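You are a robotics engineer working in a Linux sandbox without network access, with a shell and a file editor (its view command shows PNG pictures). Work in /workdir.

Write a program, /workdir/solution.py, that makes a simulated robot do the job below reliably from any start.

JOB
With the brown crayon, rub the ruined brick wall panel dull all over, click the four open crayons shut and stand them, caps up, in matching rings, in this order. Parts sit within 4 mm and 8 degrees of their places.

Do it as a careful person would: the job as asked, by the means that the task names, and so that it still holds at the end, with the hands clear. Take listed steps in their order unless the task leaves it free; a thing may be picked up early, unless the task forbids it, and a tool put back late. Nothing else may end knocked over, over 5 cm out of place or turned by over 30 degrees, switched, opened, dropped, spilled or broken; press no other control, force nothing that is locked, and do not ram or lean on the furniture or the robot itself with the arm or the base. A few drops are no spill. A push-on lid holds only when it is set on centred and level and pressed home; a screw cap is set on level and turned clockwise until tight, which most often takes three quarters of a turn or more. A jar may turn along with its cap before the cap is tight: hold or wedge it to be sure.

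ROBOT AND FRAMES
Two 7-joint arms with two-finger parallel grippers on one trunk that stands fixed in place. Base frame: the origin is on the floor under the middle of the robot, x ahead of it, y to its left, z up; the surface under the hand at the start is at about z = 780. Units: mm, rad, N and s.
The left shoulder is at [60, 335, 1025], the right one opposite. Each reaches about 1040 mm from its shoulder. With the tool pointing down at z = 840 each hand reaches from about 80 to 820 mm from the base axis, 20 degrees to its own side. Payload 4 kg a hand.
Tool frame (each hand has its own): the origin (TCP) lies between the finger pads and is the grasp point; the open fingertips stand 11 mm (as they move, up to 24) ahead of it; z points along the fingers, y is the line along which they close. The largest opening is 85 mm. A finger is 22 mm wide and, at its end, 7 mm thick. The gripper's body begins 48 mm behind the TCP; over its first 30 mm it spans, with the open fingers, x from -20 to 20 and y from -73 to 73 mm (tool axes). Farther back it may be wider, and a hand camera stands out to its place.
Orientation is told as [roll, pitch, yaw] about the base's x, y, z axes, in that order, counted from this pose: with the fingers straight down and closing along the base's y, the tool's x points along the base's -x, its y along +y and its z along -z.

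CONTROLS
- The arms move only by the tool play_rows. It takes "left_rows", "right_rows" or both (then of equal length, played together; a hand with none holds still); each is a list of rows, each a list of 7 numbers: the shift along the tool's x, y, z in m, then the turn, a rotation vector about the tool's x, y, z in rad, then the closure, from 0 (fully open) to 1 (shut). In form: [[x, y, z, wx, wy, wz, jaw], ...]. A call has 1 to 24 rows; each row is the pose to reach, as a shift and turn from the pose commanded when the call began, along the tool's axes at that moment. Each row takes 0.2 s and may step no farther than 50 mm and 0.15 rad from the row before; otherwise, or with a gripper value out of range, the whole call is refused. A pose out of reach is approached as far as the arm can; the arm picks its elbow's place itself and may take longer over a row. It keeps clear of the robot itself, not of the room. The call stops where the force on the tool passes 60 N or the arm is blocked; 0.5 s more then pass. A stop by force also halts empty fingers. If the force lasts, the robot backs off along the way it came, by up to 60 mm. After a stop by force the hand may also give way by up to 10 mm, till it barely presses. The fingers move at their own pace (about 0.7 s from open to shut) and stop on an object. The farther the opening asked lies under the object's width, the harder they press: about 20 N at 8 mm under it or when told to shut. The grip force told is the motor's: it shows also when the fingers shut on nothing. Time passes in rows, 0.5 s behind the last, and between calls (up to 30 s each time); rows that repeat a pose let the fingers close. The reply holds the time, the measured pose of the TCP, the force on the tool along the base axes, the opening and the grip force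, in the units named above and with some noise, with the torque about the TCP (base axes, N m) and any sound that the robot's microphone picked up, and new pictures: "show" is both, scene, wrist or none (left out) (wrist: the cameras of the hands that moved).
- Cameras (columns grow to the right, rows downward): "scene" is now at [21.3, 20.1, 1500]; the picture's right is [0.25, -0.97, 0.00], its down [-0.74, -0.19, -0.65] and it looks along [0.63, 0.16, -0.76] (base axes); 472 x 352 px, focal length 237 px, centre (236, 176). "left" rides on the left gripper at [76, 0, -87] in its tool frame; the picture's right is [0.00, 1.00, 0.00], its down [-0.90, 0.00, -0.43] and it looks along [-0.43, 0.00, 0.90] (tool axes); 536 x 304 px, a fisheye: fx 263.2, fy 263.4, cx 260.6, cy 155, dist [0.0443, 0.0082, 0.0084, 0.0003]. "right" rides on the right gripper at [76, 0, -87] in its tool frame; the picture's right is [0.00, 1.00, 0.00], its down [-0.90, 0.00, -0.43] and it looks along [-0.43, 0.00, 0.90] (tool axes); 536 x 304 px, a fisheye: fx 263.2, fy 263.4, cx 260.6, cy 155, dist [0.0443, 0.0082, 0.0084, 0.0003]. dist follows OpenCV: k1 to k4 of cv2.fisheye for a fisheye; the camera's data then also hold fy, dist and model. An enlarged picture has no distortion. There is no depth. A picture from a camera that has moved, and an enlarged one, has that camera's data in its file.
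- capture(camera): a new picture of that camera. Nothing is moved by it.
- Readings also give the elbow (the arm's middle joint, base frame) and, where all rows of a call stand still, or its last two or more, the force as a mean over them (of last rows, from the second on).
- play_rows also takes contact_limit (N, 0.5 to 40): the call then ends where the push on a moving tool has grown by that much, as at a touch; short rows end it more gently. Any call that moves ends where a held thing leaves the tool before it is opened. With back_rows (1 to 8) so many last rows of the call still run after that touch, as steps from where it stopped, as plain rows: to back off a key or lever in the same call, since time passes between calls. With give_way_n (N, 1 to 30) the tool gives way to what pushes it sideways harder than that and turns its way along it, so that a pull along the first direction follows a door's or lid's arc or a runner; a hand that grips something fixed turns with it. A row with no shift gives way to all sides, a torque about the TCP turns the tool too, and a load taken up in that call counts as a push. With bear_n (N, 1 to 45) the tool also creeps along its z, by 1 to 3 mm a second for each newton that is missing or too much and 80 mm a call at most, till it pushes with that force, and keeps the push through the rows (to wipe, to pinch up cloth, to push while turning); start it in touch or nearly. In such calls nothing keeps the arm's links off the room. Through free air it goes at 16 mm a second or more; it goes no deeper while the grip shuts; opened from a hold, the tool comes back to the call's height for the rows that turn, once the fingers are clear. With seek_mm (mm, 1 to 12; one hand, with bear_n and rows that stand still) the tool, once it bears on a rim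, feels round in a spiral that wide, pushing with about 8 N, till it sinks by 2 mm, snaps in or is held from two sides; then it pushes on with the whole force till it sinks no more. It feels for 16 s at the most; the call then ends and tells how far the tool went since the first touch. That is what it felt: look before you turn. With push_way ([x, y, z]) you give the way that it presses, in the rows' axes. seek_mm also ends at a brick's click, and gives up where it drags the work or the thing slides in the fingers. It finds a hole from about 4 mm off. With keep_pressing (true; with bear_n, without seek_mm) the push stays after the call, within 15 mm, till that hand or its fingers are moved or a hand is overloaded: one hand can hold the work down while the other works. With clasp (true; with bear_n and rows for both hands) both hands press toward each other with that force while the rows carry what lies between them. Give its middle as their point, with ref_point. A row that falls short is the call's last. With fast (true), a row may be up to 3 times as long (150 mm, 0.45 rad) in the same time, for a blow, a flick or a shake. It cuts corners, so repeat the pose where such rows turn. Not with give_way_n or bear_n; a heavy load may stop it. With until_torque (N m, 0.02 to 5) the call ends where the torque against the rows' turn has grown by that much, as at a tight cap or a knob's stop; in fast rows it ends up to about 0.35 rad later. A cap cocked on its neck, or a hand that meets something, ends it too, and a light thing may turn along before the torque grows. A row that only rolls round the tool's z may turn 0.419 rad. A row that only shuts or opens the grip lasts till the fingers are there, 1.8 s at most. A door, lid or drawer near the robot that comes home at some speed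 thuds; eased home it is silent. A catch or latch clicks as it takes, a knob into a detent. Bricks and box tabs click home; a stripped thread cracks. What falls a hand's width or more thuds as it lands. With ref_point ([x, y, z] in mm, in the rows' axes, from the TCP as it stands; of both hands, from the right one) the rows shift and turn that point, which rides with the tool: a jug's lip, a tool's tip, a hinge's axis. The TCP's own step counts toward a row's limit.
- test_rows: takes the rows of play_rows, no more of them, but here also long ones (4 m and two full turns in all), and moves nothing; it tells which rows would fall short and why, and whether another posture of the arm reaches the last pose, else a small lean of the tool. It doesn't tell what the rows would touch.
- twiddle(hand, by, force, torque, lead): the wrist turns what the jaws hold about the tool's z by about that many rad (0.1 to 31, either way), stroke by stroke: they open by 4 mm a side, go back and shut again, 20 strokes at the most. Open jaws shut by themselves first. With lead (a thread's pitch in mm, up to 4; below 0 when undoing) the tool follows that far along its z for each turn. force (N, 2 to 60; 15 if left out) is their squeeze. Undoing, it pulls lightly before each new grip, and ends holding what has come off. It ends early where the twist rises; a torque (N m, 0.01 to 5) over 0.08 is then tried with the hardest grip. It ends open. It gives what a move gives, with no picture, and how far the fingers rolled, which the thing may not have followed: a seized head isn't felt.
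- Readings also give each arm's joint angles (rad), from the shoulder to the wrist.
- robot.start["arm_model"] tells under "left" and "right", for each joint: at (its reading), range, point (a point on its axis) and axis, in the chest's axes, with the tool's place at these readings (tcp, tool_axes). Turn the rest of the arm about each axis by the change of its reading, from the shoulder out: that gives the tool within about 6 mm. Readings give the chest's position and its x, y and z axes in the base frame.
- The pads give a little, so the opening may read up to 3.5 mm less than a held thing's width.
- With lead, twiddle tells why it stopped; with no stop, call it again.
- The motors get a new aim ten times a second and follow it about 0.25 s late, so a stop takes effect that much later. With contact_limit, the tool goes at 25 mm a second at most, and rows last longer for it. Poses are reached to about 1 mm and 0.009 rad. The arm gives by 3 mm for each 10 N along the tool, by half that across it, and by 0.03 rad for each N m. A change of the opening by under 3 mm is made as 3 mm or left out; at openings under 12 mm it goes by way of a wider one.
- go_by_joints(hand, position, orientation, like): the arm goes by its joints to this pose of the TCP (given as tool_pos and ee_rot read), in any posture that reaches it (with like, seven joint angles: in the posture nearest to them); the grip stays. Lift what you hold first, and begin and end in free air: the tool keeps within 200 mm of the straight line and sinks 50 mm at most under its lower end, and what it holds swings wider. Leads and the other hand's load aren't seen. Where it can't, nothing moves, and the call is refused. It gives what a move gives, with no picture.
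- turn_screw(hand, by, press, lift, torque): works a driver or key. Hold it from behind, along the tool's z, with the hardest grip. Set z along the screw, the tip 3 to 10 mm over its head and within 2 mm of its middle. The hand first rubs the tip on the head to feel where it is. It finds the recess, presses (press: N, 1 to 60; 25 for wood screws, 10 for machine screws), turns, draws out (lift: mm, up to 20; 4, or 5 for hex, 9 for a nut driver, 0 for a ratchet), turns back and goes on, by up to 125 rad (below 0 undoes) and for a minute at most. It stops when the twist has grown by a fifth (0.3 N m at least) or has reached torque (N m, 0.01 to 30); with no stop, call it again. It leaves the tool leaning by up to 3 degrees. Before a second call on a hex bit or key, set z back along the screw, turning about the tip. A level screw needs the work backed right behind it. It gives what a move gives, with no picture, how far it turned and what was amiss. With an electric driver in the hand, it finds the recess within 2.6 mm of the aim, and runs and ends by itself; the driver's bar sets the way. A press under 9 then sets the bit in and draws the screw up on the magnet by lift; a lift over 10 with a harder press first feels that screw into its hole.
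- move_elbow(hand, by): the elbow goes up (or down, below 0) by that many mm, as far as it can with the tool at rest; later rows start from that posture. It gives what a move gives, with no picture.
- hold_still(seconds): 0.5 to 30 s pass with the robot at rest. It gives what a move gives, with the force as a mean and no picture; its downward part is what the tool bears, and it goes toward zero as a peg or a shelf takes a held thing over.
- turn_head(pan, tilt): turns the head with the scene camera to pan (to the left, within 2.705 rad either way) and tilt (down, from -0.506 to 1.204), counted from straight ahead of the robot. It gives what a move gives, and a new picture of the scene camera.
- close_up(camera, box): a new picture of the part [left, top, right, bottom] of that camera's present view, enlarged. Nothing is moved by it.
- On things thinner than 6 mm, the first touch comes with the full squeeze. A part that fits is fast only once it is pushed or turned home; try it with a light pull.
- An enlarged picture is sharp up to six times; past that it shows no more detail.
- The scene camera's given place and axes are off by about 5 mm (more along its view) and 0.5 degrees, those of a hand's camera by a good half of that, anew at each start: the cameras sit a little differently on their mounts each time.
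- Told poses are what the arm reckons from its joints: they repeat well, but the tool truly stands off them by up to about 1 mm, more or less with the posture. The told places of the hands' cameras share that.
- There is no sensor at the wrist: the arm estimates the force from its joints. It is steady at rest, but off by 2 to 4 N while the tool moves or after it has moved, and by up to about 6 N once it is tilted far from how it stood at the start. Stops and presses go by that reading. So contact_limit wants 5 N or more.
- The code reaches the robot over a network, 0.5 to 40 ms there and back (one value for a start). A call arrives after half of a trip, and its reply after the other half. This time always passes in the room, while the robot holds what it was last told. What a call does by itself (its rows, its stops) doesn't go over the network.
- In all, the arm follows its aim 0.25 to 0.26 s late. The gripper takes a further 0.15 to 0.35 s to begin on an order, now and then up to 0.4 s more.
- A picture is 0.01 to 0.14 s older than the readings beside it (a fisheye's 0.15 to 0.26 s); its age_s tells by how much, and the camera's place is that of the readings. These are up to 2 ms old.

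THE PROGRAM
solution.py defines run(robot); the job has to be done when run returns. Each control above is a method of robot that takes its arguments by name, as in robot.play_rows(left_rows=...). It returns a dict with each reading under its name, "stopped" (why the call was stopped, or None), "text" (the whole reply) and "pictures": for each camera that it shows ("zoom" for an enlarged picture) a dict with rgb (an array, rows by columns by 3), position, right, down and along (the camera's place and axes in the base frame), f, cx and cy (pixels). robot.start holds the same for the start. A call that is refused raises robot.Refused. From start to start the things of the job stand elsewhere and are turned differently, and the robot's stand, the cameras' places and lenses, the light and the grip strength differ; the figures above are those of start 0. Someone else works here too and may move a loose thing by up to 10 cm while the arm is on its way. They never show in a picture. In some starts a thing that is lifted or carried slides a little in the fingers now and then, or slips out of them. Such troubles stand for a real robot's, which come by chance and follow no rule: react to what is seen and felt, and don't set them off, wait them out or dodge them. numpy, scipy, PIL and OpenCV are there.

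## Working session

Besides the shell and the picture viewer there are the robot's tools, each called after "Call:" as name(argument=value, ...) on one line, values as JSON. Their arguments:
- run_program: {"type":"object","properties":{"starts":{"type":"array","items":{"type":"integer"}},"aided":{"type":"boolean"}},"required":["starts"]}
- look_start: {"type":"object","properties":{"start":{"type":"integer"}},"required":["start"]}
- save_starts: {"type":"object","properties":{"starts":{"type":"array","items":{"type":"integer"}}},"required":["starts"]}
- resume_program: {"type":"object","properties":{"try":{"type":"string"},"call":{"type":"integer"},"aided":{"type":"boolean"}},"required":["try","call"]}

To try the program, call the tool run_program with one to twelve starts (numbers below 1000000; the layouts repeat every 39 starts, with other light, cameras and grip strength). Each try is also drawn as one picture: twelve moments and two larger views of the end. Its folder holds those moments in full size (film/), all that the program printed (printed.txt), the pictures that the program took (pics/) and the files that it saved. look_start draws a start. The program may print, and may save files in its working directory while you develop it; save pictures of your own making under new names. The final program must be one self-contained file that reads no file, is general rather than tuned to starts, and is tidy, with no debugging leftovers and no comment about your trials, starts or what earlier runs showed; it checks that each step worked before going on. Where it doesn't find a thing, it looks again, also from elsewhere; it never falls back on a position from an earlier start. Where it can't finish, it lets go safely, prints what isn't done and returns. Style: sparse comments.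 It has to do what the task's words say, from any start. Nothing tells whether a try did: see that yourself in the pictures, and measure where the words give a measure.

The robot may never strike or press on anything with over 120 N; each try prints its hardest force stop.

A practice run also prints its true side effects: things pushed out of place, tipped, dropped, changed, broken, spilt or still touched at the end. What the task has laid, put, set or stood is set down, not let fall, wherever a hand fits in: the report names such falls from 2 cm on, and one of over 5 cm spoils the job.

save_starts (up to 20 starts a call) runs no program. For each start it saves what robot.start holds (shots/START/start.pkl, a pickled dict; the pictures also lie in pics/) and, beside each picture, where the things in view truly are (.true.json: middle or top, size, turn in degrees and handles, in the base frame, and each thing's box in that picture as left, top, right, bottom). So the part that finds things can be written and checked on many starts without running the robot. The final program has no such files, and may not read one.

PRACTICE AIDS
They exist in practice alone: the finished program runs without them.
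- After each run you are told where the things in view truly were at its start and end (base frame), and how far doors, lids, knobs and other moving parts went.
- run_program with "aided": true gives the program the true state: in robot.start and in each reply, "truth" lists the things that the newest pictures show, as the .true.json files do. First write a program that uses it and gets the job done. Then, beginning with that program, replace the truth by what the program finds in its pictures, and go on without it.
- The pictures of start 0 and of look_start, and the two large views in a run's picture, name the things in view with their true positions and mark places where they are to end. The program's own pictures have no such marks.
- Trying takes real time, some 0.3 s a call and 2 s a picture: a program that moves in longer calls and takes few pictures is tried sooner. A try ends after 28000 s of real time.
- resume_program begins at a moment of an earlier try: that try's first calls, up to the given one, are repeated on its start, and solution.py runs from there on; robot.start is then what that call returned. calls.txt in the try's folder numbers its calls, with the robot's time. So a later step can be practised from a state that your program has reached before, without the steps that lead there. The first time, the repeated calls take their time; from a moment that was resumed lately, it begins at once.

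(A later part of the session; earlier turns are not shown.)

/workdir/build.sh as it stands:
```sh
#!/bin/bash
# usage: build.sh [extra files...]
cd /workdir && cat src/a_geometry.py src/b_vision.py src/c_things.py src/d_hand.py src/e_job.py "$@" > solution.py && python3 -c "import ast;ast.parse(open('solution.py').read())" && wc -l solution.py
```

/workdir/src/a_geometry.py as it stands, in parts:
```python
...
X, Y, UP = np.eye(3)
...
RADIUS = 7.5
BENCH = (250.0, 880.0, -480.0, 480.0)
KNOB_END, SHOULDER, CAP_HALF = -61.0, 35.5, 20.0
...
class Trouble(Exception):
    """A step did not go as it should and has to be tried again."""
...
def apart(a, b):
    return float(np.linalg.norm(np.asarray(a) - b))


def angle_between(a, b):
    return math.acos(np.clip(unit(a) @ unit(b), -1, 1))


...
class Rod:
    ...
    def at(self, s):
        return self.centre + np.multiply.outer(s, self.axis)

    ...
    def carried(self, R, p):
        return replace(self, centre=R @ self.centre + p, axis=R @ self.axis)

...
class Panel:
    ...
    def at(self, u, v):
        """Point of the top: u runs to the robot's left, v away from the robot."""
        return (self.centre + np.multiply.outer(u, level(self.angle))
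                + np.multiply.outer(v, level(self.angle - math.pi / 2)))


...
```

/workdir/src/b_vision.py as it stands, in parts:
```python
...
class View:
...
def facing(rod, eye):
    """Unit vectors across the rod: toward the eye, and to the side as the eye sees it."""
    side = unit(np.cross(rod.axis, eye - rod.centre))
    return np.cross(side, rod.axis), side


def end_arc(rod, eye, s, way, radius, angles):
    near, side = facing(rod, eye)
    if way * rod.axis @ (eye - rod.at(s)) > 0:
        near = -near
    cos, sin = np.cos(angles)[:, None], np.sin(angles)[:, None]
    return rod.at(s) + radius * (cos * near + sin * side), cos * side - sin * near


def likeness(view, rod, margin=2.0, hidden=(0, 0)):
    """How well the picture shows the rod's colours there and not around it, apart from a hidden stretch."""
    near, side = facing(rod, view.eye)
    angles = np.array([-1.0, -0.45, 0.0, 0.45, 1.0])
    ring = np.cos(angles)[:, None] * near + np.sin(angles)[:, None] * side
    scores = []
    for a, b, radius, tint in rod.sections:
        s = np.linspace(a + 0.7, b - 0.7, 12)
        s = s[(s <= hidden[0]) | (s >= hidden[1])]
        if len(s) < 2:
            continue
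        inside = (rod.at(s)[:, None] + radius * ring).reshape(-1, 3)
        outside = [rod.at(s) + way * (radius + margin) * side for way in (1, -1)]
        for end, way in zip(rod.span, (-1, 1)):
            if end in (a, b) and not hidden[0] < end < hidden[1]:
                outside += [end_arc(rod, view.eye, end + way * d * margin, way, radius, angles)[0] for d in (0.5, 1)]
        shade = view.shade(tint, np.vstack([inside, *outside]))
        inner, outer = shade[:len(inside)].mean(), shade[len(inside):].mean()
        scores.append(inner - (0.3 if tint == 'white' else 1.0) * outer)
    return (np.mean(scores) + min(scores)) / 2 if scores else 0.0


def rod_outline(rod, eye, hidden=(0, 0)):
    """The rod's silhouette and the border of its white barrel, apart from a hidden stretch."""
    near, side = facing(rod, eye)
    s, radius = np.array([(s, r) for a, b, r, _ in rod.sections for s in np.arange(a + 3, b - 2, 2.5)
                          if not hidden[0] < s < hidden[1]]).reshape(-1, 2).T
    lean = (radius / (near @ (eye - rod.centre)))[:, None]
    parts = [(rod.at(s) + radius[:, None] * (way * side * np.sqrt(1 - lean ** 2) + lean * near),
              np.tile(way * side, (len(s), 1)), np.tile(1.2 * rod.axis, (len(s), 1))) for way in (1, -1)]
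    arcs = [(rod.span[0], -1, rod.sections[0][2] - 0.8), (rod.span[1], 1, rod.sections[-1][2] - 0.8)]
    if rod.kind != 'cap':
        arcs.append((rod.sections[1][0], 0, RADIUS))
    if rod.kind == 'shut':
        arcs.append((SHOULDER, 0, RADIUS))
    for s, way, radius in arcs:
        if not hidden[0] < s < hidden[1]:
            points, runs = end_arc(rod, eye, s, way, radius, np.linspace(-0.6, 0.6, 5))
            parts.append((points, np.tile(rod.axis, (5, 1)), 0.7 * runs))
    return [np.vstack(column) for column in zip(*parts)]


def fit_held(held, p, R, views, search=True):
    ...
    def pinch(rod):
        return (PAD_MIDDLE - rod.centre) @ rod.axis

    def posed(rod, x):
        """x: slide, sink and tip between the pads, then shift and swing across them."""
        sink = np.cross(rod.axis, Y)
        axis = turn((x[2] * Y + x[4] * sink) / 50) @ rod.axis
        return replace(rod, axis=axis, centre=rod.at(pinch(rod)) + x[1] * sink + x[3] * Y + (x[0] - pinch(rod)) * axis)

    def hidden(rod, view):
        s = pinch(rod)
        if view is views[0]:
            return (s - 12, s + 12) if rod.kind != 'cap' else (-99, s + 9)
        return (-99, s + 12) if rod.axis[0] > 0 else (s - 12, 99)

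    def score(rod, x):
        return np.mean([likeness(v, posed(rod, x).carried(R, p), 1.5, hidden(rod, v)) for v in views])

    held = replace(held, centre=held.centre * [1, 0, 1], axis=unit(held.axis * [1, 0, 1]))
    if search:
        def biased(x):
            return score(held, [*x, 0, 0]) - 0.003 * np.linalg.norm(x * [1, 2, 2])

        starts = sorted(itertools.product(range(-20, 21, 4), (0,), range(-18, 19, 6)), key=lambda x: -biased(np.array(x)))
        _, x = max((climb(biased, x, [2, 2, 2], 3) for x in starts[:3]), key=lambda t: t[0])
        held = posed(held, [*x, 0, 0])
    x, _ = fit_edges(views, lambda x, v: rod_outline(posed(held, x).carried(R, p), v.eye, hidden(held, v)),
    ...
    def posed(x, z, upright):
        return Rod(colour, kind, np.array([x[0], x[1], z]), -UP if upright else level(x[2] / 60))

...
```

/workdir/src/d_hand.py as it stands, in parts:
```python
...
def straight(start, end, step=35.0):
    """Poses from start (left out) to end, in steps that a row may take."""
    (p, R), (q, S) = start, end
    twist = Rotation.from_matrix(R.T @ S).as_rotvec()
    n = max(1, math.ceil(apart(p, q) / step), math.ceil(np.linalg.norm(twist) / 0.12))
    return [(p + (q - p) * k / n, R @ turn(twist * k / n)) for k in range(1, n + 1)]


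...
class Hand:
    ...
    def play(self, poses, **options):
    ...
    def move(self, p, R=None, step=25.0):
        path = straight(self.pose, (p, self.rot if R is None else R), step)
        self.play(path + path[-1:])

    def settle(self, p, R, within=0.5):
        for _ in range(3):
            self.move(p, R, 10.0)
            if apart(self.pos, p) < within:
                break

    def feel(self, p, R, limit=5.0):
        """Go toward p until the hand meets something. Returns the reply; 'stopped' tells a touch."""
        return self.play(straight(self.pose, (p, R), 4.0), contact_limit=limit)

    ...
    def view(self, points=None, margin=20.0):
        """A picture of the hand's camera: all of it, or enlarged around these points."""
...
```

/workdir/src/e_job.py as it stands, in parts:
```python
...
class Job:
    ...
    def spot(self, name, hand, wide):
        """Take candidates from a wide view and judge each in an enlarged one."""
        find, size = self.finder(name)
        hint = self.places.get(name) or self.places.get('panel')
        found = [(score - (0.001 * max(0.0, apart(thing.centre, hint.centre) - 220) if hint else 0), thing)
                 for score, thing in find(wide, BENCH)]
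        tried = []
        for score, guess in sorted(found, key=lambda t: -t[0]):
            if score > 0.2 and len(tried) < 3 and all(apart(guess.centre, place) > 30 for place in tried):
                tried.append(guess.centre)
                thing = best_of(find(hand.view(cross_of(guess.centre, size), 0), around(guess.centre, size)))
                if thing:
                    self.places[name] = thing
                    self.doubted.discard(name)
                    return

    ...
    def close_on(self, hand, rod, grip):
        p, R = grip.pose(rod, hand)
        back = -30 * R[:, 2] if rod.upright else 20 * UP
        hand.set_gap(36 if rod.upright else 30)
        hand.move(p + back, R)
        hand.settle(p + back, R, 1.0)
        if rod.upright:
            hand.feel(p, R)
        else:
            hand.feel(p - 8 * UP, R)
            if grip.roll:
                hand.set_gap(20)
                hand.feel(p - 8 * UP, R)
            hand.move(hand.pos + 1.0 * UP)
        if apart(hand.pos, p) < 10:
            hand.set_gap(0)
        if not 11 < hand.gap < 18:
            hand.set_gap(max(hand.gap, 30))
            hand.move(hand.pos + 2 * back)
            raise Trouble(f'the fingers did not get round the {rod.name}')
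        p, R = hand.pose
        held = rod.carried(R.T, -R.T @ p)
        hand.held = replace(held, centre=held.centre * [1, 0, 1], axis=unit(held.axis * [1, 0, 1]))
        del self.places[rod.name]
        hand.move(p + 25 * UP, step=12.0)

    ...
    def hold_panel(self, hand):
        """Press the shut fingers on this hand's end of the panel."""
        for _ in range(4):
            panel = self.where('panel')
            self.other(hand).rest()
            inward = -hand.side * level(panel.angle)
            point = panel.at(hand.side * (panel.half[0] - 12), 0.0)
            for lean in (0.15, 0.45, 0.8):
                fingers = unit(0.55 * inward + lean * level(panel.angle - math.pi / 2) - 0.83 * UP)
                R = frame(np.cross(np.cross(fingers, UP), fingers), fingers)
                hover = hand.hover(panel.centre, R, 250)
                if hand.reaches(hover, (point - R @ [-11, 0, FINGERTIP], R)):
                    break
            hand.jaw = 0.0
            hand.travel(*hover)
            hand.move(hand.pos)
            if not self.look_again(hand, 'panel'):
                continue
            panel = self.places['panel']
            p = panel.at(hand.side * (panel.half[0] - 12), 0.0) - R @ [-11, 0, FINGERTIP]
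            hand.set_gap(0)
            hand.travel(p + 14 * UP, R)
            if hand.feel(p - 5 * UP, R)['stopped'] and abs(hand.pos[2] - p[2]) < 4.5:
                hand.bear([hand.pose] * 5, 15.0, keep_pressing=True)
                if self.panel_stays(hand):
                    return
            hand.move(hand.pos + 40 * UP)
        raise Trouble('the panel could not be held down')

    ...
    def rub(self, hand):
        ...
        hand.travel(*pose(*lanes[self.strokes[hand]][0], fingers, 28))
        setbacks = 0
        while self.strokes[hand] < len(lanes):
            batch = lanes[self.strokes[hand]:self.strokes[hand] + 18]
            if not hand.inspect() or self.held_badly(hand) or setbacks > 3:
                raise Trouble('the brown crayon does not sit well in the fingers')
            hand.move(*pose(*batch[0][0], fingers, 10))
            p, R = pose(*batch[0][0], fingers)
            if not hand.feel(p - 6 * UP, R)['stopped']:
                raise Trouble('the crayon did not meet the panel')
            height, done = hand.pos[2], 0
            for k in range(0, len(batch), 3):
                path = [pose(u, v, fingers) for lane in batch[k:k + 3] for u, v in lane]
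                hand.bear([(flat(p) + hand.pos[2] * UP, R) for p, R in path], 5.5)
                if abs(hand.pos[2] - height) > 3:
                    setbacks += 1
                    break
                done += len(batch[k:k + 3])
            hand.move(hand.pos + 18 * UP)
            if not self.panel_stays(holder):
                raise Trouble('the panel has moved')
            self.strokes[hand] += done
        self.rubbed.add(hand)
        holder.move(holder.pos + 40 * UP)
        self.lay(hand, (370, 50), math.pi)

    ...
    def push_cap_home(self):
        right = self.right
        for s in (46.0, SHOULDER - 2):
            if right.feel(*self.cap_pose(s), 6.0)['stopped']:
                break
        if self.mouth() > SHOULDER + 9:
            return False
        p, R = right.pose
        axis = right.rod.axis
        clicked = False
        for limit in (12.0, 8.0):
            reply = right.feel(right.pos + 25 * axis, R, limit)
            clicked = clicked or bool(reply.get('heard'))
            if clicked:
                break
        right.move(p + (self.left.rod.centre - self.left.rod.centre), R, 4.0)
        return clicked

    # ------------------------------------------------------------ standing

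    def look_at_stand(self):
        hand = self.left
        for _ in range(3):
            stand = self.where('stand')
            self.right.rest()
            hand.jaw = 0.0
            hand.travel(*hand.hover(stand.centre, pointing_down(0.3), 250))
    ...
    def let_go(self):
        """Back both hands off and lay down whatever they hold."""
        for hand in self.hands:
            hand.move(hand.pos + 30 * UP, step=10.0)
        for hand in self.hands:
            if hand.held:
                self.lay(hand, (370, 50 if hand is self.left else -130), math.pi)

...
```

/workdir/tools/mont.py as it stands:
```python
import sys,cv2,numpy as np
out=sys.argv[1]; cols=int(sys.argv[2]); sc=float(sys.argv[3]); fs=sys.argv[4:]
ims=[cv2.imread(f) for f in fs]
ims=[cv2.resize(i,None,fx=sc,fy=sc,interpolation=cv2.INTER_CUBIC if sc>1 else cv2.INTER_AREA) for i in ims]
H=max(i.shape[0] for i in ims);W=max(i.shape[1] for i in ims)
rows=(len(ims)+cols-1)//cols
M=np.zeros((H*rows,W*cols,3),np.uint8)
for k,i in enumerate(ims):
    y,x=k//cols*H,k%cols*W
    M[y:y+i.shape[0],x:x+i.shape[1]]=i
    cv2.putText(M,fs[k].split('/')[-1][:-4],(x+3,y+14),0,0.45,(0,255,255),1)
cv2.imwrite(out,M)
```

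```bash
cd /workdir && head -32 runs/016_start4/printed.txt | cut -c1-220; ls runs/016_start4/pics/*.png | tr '\n' ' ' | sed 's#runs/016_start4/pics/##g'; python3 tools/mont.py view/m.png 3 1 runs/016_start4/pics/{05[89]*,06[01]*,06[789]*,07[789]*,080*}.png 2>&1 | tail -1
```

```text
[4 14s] calib left [-1.9 -1.7 -1.1] q [ 0.3  0.3 -0.4  2.2  0.2  0.7  2.2]
[10 28s] calib right [ 2.2  0.2 -3. ] q [ 0.3  0.3 -0.4  2.2  0.2  0.7  2.2]
[18 43s] spot left stand [661.2  93.7 834. ]  err [ 1.2 -1.3]
[19 43s] spot left panel [ 664.5 -147.8  793. ] 75.9 err [ 1.5 -2.8]
[20 43s] spot left brown crayon [ 530.7 -206.1  793.5] 51 err [-1.7 -2.1  0.5] axerr [ 0.1 -0.1 -0. ]
[21 43s] spot left yellow crayon [ 777.  -271.   793.5] -90 err [-2.  -1.   0.5] tilt 90/90 yaw 0.0
[22 43s] spot left green crayon [500.2  63.8 793.5] -90 err [-0.3 -1.3  0.5] axerr [ 0. -0. -0.]
[23 43s] spot left red crayon [555.5  64.2 793.5] -90 err [-0.5 -0.8  0.5] axerr [ 0. -0. -0.]
[24 43s] spot left brown cap [ 632.5 -295.9  806. ] UP err [-2.6 -5.9 -0. ] tilt 0/0 yaw -90.0
[26 43s] spot left yellow cap [882.7 204.5 787.5] 94 err [-181.3  465.     8.7] tilt 90/90 yaw 90.0
[27 43s] spot left green cap [515.8 -61.  793.5] -90 err [-0.8 -1.   0.5] tilt 90/90 yaw 90.0
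[28 43s] spot left red cap [631.  -10.8 793.5] -88 err [-1.  -0.7  0.5] tilt 90/90 yaw 90.0
[28 43s] == rub right
[34 68s] look right brown crayon True [ 529.6 -202.3  793.5] 51 err [ 0.8 -0.7  1.5] axerr [-0.1 -0.1 -0.1]
[38 75s]   feel right True short [-0.3 -0.2  7.3] F [2.3 0.7 2.2] 
[41 79s] took right brown crayon roll 0.0 gap 14.4 35.9 [-18.8  -0.    7.3] [7.  0.  7.1] q [-0.2  0.7 -0.2  2.2 -1.9  0.6  2.8]
[46 90s] look left panel True [ 663.  -144.9  793. ] 75.8 err [0.  0.1]
[49 97s]   feel left False short [0.7 0.1 4.6] F [-1.6 -1.3  3.6] 
[54 103s] look left panel True [ 663.5 -142.   793. ] 75.6 err [-0.5  3. ]
[57 110s]   feel left True short [0.9 0.  4.6] F [-1.5 -1.1  0.6] 
[59 112s] stays True [ 664.  -146.5  793. ] 75.8 err [-0.  -0.5]
   held brown crayon n1 sc 0.10 d [-2.7 -0.1 -0.5] da [ 1.3 -0.1 -1.3] err [-2.  -0.6  0.5] axerr [ 1.   0.2 -1. ]
Trouble: the brown crayon does not sit well in the fingers.
[62 116s] == let_go 
Trouble: the left hand did not get there: it fell short.
[63 118s] == let_go 
[65 121s] == lay right
   held brown crayon n1 sc 0.24 d [ 0.2  0.  -1.8] da [-0.3  0.2  0.3] err [ 0.1 -0.2 -1.5] axerr [-0.7  0.3  0.7]
[71 134s]   feel right True short [ 0.1  0.2 13.6] F [-0.8  0.2  2.9] 
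[75 138s] == rub right
[80 143s] look right brown crayon True [ 370.6 -129.4  787.5] 180 err [-0.1  0.6 -0.8] axerr [-0.   0.5 -0. ]
[84 150s]   feel right True short [-0.4 -0.3  6.7] F [0.5 0.2 4.9] 
000_left.png 000_right.png 000_scene.png 006_zoom.png 009_left.png 013_zoom.png 017_right.png 023_left.png 024_zoom.png 025_zoom.png 026_zoom.png 027_zoom.png 029_zoom.png 030_zoom.png 031_zoom.png 032_zoom.png 034_zoom.png 035_zoom.png 036_zoom.png 044_zoom.png 059_zoom.png 069_zoom.png 075_left.png 079_zoom.png 087_zoom.png 100_zoom.png 114_zoom.png 120_left.png 124_zoom.png 132_zoom.png 144_zoom.png 158_zoom.png 163_left.png 167_zoom.png 
```

```bash
cd /workdir && python3 tools/mont.py view/m.png 4 0.8 runs/016_start4/pics/{023_left,034_zoom,044_zoom,059_zoom,075_left,079_zoom,087_zoom,100_zoom}.png; sed -n 1,12p runs/016_start4/calls.txt; grep -n "" runs/016_start4/calls.txt | sed -n 60,84p | tr '\n' ';'
```

```text
1 2.4 s go_by_joints
2 8.8 s go_by_joints
3 14.3 s play_rows
4 14.3 s close_up
5 17.6 s play_rows
6 18.5 s play_rows
7 18.5 s capture
8 23.3 s play_rows
9 28.1 s play_rows
10 28.1 s close_up
11 31.3 s play_rows
12 32.2 s play_rows
60:60 111.7 s test_rows;61:61 116.5 s play_rows;62:62 116.5 s close_up;63:63 118.1 s play_rows;64:64 119.4 s play_rows;65:65 120.8 s play_rows;66:66 125.5 s play_rows;67:67 125.6 s test_rows;68:68 130.7 s play_rows;69:69 130.8 s close_up;70:70 131.9 s play_rows;71:71 133.5 s play_rows;72:72 134.5 s play_rows;73:73 135.8 s play_rows;74:74 137.2 s play_rows;75:75 138.3 s play_rows;76:76 138.4 s test_rows;77:77 138.4 s test_rows;78:78 142.4 s play_rows;79:79 143.3 s play_rows;80:80 143.3 s close_up;81:81 145.8 s play_rows;82:82 147.3 s play_rows;83:83 148.3 s play_rows;84:84 150.3 s play_rows;
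```

View /workdir/view/m.png

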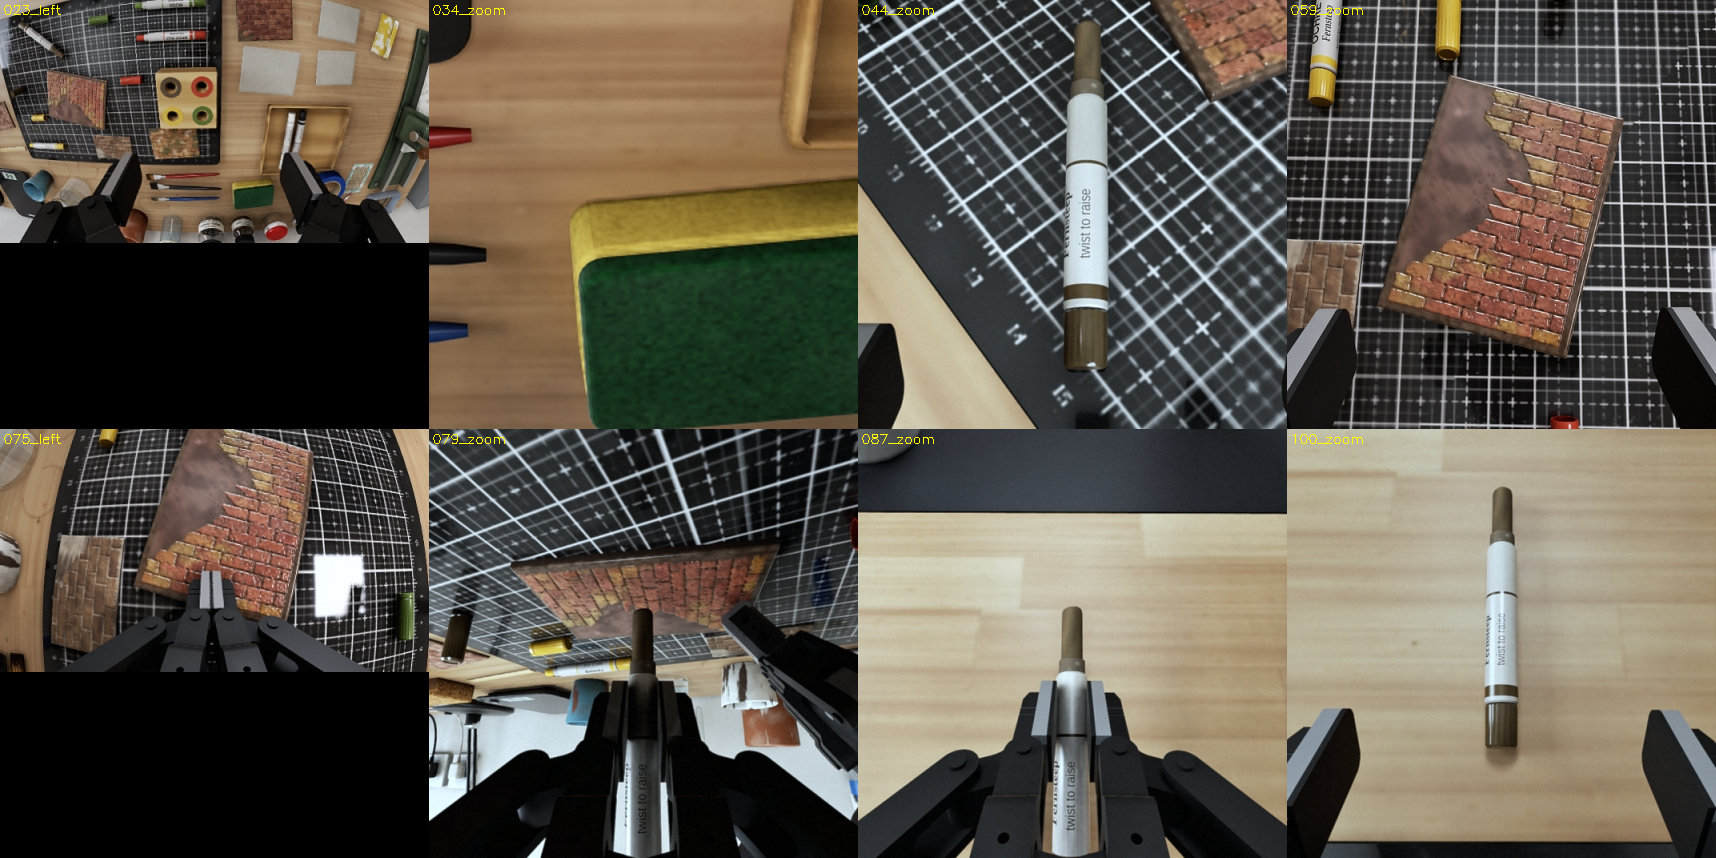

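```bash
cd /workdir/src && python3 - <<'E'
s=open('b_vision.py').read()
a=s.index('def likeness'); b=s.index('def rod_outline')
s=s[:a]+'''def section_scores(view, rod, margin, hidden=(0, 0)):
    """For each section: how much more of its colour shows on it than beside it, apart from a hidden stretch."""
    near, side = facing(rod, view.eye)
    angles = np.linspace(-1.0, 1.0, 6)
    ring = np.cos(angles)[:, None] * near + np.sin(angles)[:, None] * side
    scores = []
    for a, b, radius, tint in rod.sections:
        s = np.linspace(a + 0.7, b - 0.7, 24)
        s = s[(s <= hidden[0]) | (s >= hidden[1])]
        if len(s) < 2:
            continue
        s = s[np.linspace(0, len(s) - 1, 12).astype(int)]
        flanks = [rod.at(s) + way * (radius + margin) * side for way in (1, -1)]
        for end, way in zip(rod.span, (-1, 1)):
            if end in (a, b) and not hidden[0] < end < hidden[1]:
                flanks += [end_arc(rod, view.eye, end + way * d * margin, way, radius, angles)[0] for d in (0.5, 1)]
        shade = view.shade(tint, np.vstack([*(rod.at(s)[:, None] + radius * ring), *flanks])).reshape(-1, 12).mean(1)
        inner, outer = shade[:6].mean(), (shade[6:].mean() + shade[6:].max()) / 2
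        scores.append((tint, inner - (0.2 if tint == 'white' else 1.0) * outer))
    return scores


def likeness(view, rod, margin):
    scores = [score for _, score in section_scores(view, rod, margin)]
    return (np.mean(scores) + min(scores)) / 2


'''+s[b:]
a=s.index('    def hidden(rod, view):'); b=s.index('    held = replace(held, centre=held.centre * [1, 0, 1]')
s=s[:a]+'''    def behind(rod, clear):
        s = pinch(rod)
        return (-99, s + clear) if rod.axis[0] > 0 else (s - clear, 99)

    def hidden(rod, view):
        if view is views[0] and rod.kind != 'cap':
            return pinch(rod) - 12, pinch(rod) + 12
        return behind(rod, 9 if view is views[0] else 12)

    def score(rod, x):
        rod = posed(rod, x)
        scores = [value for view in views for tint, value in section_scores(view, rod.carried(R, p), 1.5, behind(rod, 12))
                  if tint != 'white']
        return np.mean(scores) if scores else 0.0

'''+s[b:]
open('b_vision.py','w').write(s)

s=open('a_geometry.py').read()
s=s.replace("BENCH = (250.0, 880.0, -480.0, 480.0)","BENCH = (250.0, 870.0, -480.0, 480.0)")
open('a_geometry.py','w').write(s)

s=open('d_hand.py').read()
s=s.replace('''    def settle(self''','''    def lift(self, height):
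        """Straight up, also out of a push, during which the hand's aim lies deeper than the hand."""
        self.play(straight(self.pose, (self.pos + height * UP, self.rot), 12.0), show='none')

    def settle(self''')
open('d_hand.py','w').write(s)

s=open('e_job.py').read()
s=s.replace("if hand.feel(p - 5 * UP, R)['stopped'] and","if hand.feel(p - 10 * UP, R)['stopped'] and")
s=s.replace("            hand.move(hand.pos + 40 * UP)\n        raise Trouble('the panel could","            hand.lift(45)\n        raise Trouble('the panel could")
s=s.replace("holder.move(holder.pos + 40 * UP)","holder.lift(45)")
s=s.replace("hand.move(hand.pos + 18 * UP)","hand.lift(20)")
s=s.replace("hand.move(hand.pos + 30 * UP, step=10.0)","hand.lift(35)")
s=s.replace("if not hand.feel(p - 6 * UP, R)['stopped']:","if not hand.feel(p - 9 * UP, R)['stopped']:")
s=s.replace("hand.feel(p - 8 * UP, R)","hand.feel(p - 9 * UP, R)")
s=s.replace('''            if score > 0.2 and len(tried) < 3 and all(apart(guess.centre, place) > 30 for place in tried):''','''            steep = angle_between(wide.eye - guess.centre, UP) < 0.72
            if score > 0.15 and steep and len(tried) < 3 and all(apart(guess.centre, place) > 30 for place in tried):''')
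a=s.index('        p, R = right.pose\n        axis = right.rod.axis'); b=s.index('    # ------------------------------------------------------------ standing')
s=s[:a]+'''        unloaded, axis = self.left.pos, right.rod.axis
        for limit in (13.0, 19.0, 26.0):
            clicked = bool(right.feel(right.pos + 28 * axis, right.rot, limit).get('heard'))
            right.move(right.pos - 2 * (self.left.pos - unloaded) @ axis * axis, step=4.0)
            if clicked:
                return True
        return False

'''+s[b:]
s=s.replace("2 * (self.left.pos - unloaded) @ axis * axis","2 * ((self.left.pos - unloaded) @ axis) * axis")
open('e_job.py','w').write(s)
E
../build.sh dev/log.py
```

```text
1356 solution.py
```

Call:
run_program(starts=[4], aided=true)

```text
start 4: the program ran to its end; ended at 260 s after 96 calls; force stops 0; side effects: none; picture: runs/017_start4/film.png
truly, at the start (base frame, mm): brown crayon middle [529.0, -204.0, 794.0], turned -128.0 degrees; ruined brick wall panel middle [663.0, -145.0, 790.0], turned -104.0 degrees; crayon stand middle [660.0, 95.0, 810.0], turned -90.0 degrees; red crayon middle [555.0, 65.0, 794.0], turned 0.0 degrees; green crayon middle [500.0, 65.0, 794.0], turned 0.0 degrees; yellow crayon middle [775.0, -270.0, 794.0], turned 0.0 degrees; red crayon cap middle [630.0, -10.0, 794.0], turned 90.0 degrees; brown crayon cap middle [630.0, -290.0, 806.0], turned -90.0 degrees; green crayon cap middle [515.0, -60.0, 794.0], turned 90.0 degrees; yellow crayon cap middle [700.0, -260.0, 794.0], turned 90.0 degrees; brown crayon twist knob middle [497.0, -244.0, 794.0], turned to 1260.0 degrees (shut 0.0, open 1260.0); green crayon twist knob middle [500.0, 117.0, 794.0], turned to 630.0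 degrees (shut 0.0, open 1260.0); wet paste panel middle [520.0, -425.0, 782.0], turned -96.0 degrees; green crayon stick middle [500.0, 26.0, 794.0], slid to 14.0 (shut 0.0, open 28.0); red crayon twist knob middle [555.0, 117.0, 794.0], turned to 630.0 degrees (shut 0.0, open 1260.0); red crayon stick middle [555.0, 26.0, 794.0], slid to 14.0 (shut 0.0, open 28.0)
truly, at the end (base frame, mm): brown crayon middle [529.0, -204.0, 794.0], turned -128.0 degrees; ruined brick wall panel middle [663.0, -145.0, 790.0], turned -104.0 degrees; crayon stand middle [660.0, 95.0, 810.0], turned -90.0 degrees; red crayon middle [555.0, 65.0, 794.0], turned 0.0 degrees; green crayon middle [500.0, 65.0, 794.0], turned 0.0 degrees; yellow crayon middle [775.0, -270.0, 794.0], turned 0.0 degrees; red crayon cap middle [630.0, -10.0, 794.0], turned 90.0 degrees; brown crayon cap middle [630.0, -290.0, 806.0], turned -90.0 degrees; green crayon cap middle [515.0, -60.0, 794.0], turned 90.0 degrees; yellow crayon cap middle [700.0, -260.0, 794.0], turned 90.0 degrees; brown crayon twist knob middle [497.0, -244.0, 794.0], turned to 1260.0 degrees (shut 0.0, open 1260.0); wet paste panel middle [520.0, -425.0, 782.0], turned -96.0 degrees; red crayon stick middle [555.0, 26.0, 794.0], slid to 14.0 (shut 0.0, open 28.0); red crayon twist knob middle [555.0, 117.0, 794.0], turned to 630.0 degrees (shut 0.0, open 1260.0); weathered brick panel middle [765.0, 60.0, 788.0], turned -86.0 degrees; brown crayon stick middle [563.0, -162.0, 794.0], slid to 28.0 (shut 0.0, open 28.0)
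truly, parts that move: brown crayon twist knob turns from 0 (shut) to 1260 (open) degrees: 1260 at the start, 1260 to 1260 on the way, 1260 at the end; green crayon twist knob turns from 0 (shut) to 1260 (open) degrees: 630 at the start, 630 to 630 on the way, 630 at the end; green crayon stick slides from 0 (shut) to 28 (open) mm: 14 at the start, 14 to 14 on the way, 14 at the end; red crayon twist knob turns from 0 (shut) to 1260 (open) degrees: 630 at the start, 630 to 630 on the way, 630 at the end; red crayon stick slides from 0 (shut) to 28 (open) mm: 14 at the start, 14 to 14 on the way, 14 at the end; brown crayon stick slides from 0 (shut) to 28 (open) mm: 28 at the start, 28 to 28 on the way, 28 at the end; yellow crayon twist knob turns from 0 (shut) to 1260 (open) degrees: 630 at the start, 630 to 630 on the way, 630 at the end
[4 14s] calib left [-1.9 -1.7 -1.1] q [ 0.3  0.3 -0.4  2.2  0.2  0.7  2.2]
[10 28s] calib right [ 2.2  0.4 -3. ] q [ 0.3  0.3 -0.4  2.2  0.2  0.7  2.2]
[18 43s] spot left stand [661.2  93.8 834. ]  err [ 1.2 -1.2]
[19 43s] spot left panel [ 664.4 -147.7  793. ] 75.9 err [ 1.4 -2.7]
[20 43s] spot left brown crayon NOT FOUND
[20 43s] spot left yellow crayon NOT FOUND
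[21 43s] spot left green crayon [500.5  63.8 793.5] -90 err [-0.5 -1.2  0.5] axerr [ 0. -0. -0.]
[22 43s] spot left red crayon [555.5  64.2 793.5] -90 err [-0.5 -0.7  0.5] axerr [-0.2  0.   0. ]
[24 43s] spot left brown cap NOT FOUND
[25 43s] spot left yellow cap NOT FOUND
[26 43s] spot left green cap [516.  -61.2 793.5] -90 err [-1.  -1.2  0.5] tilt 90/90 yaw 90.0
[27 43s] spot left red cap [630.8 -11.2 793.5] -89 err [-0.8 -1.2  0.5] tilt 90/90 yaw 90.0
[31 68s] spot right brown crayon NOT FOUND
[32 68s] spot right yellow crayon [ 773.8 -269.5  793.5] -90 err [1.3 0.4 0.5] axerr [ 0.2 -0.   0. ]
[34 68s] spot right brown cap NOT FOUND
[34 68s] spot right yellow cap NOT FOUND
Trouble: the left hand did not get there: it fell short.
[36 83s] == rub right
[40 87s] spot left brown crayon NOT FOUND
[44 102s] spot right brown crayon NOT FOUND
Trouble: the left hand did not get there: it fell short.
[46 113s] == rub right
[50 117s] spot left brown crayon NOT FOUND
[55 131s] spot right brown crayon NOT FOUND
Trouble: the left hand did not get there: it fell short.
[57 144s] == rub right
[60 148s] spot left brown crayon NOT FOUND
[64 160s] spot right brown crayon NOT FOUND
Trouble: the left hand did not get there: it fell short.
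[66 172s] == rub right
[70 176s] spot left brown crayon NOT FOUND
[75 190s] spot right brown crayon NOT FOUND
Trouble: the left hand did not get there: it fell short.
[77 203s] == rub right
[80 207s] spot left brown crayon NOT FOUND
[84 219s] spot right brown crayon NOT FOUND
Trouble: the left hand did not get there: it fell short.
[86 230s] == rub right
[90 235s] spot left brown crayon NOT FOUND
[94 249s] spot right brown crayon NOT FOUND
Trouble: the left hand did not get there: it fell short.
[96 260s] END [] set() set()
```

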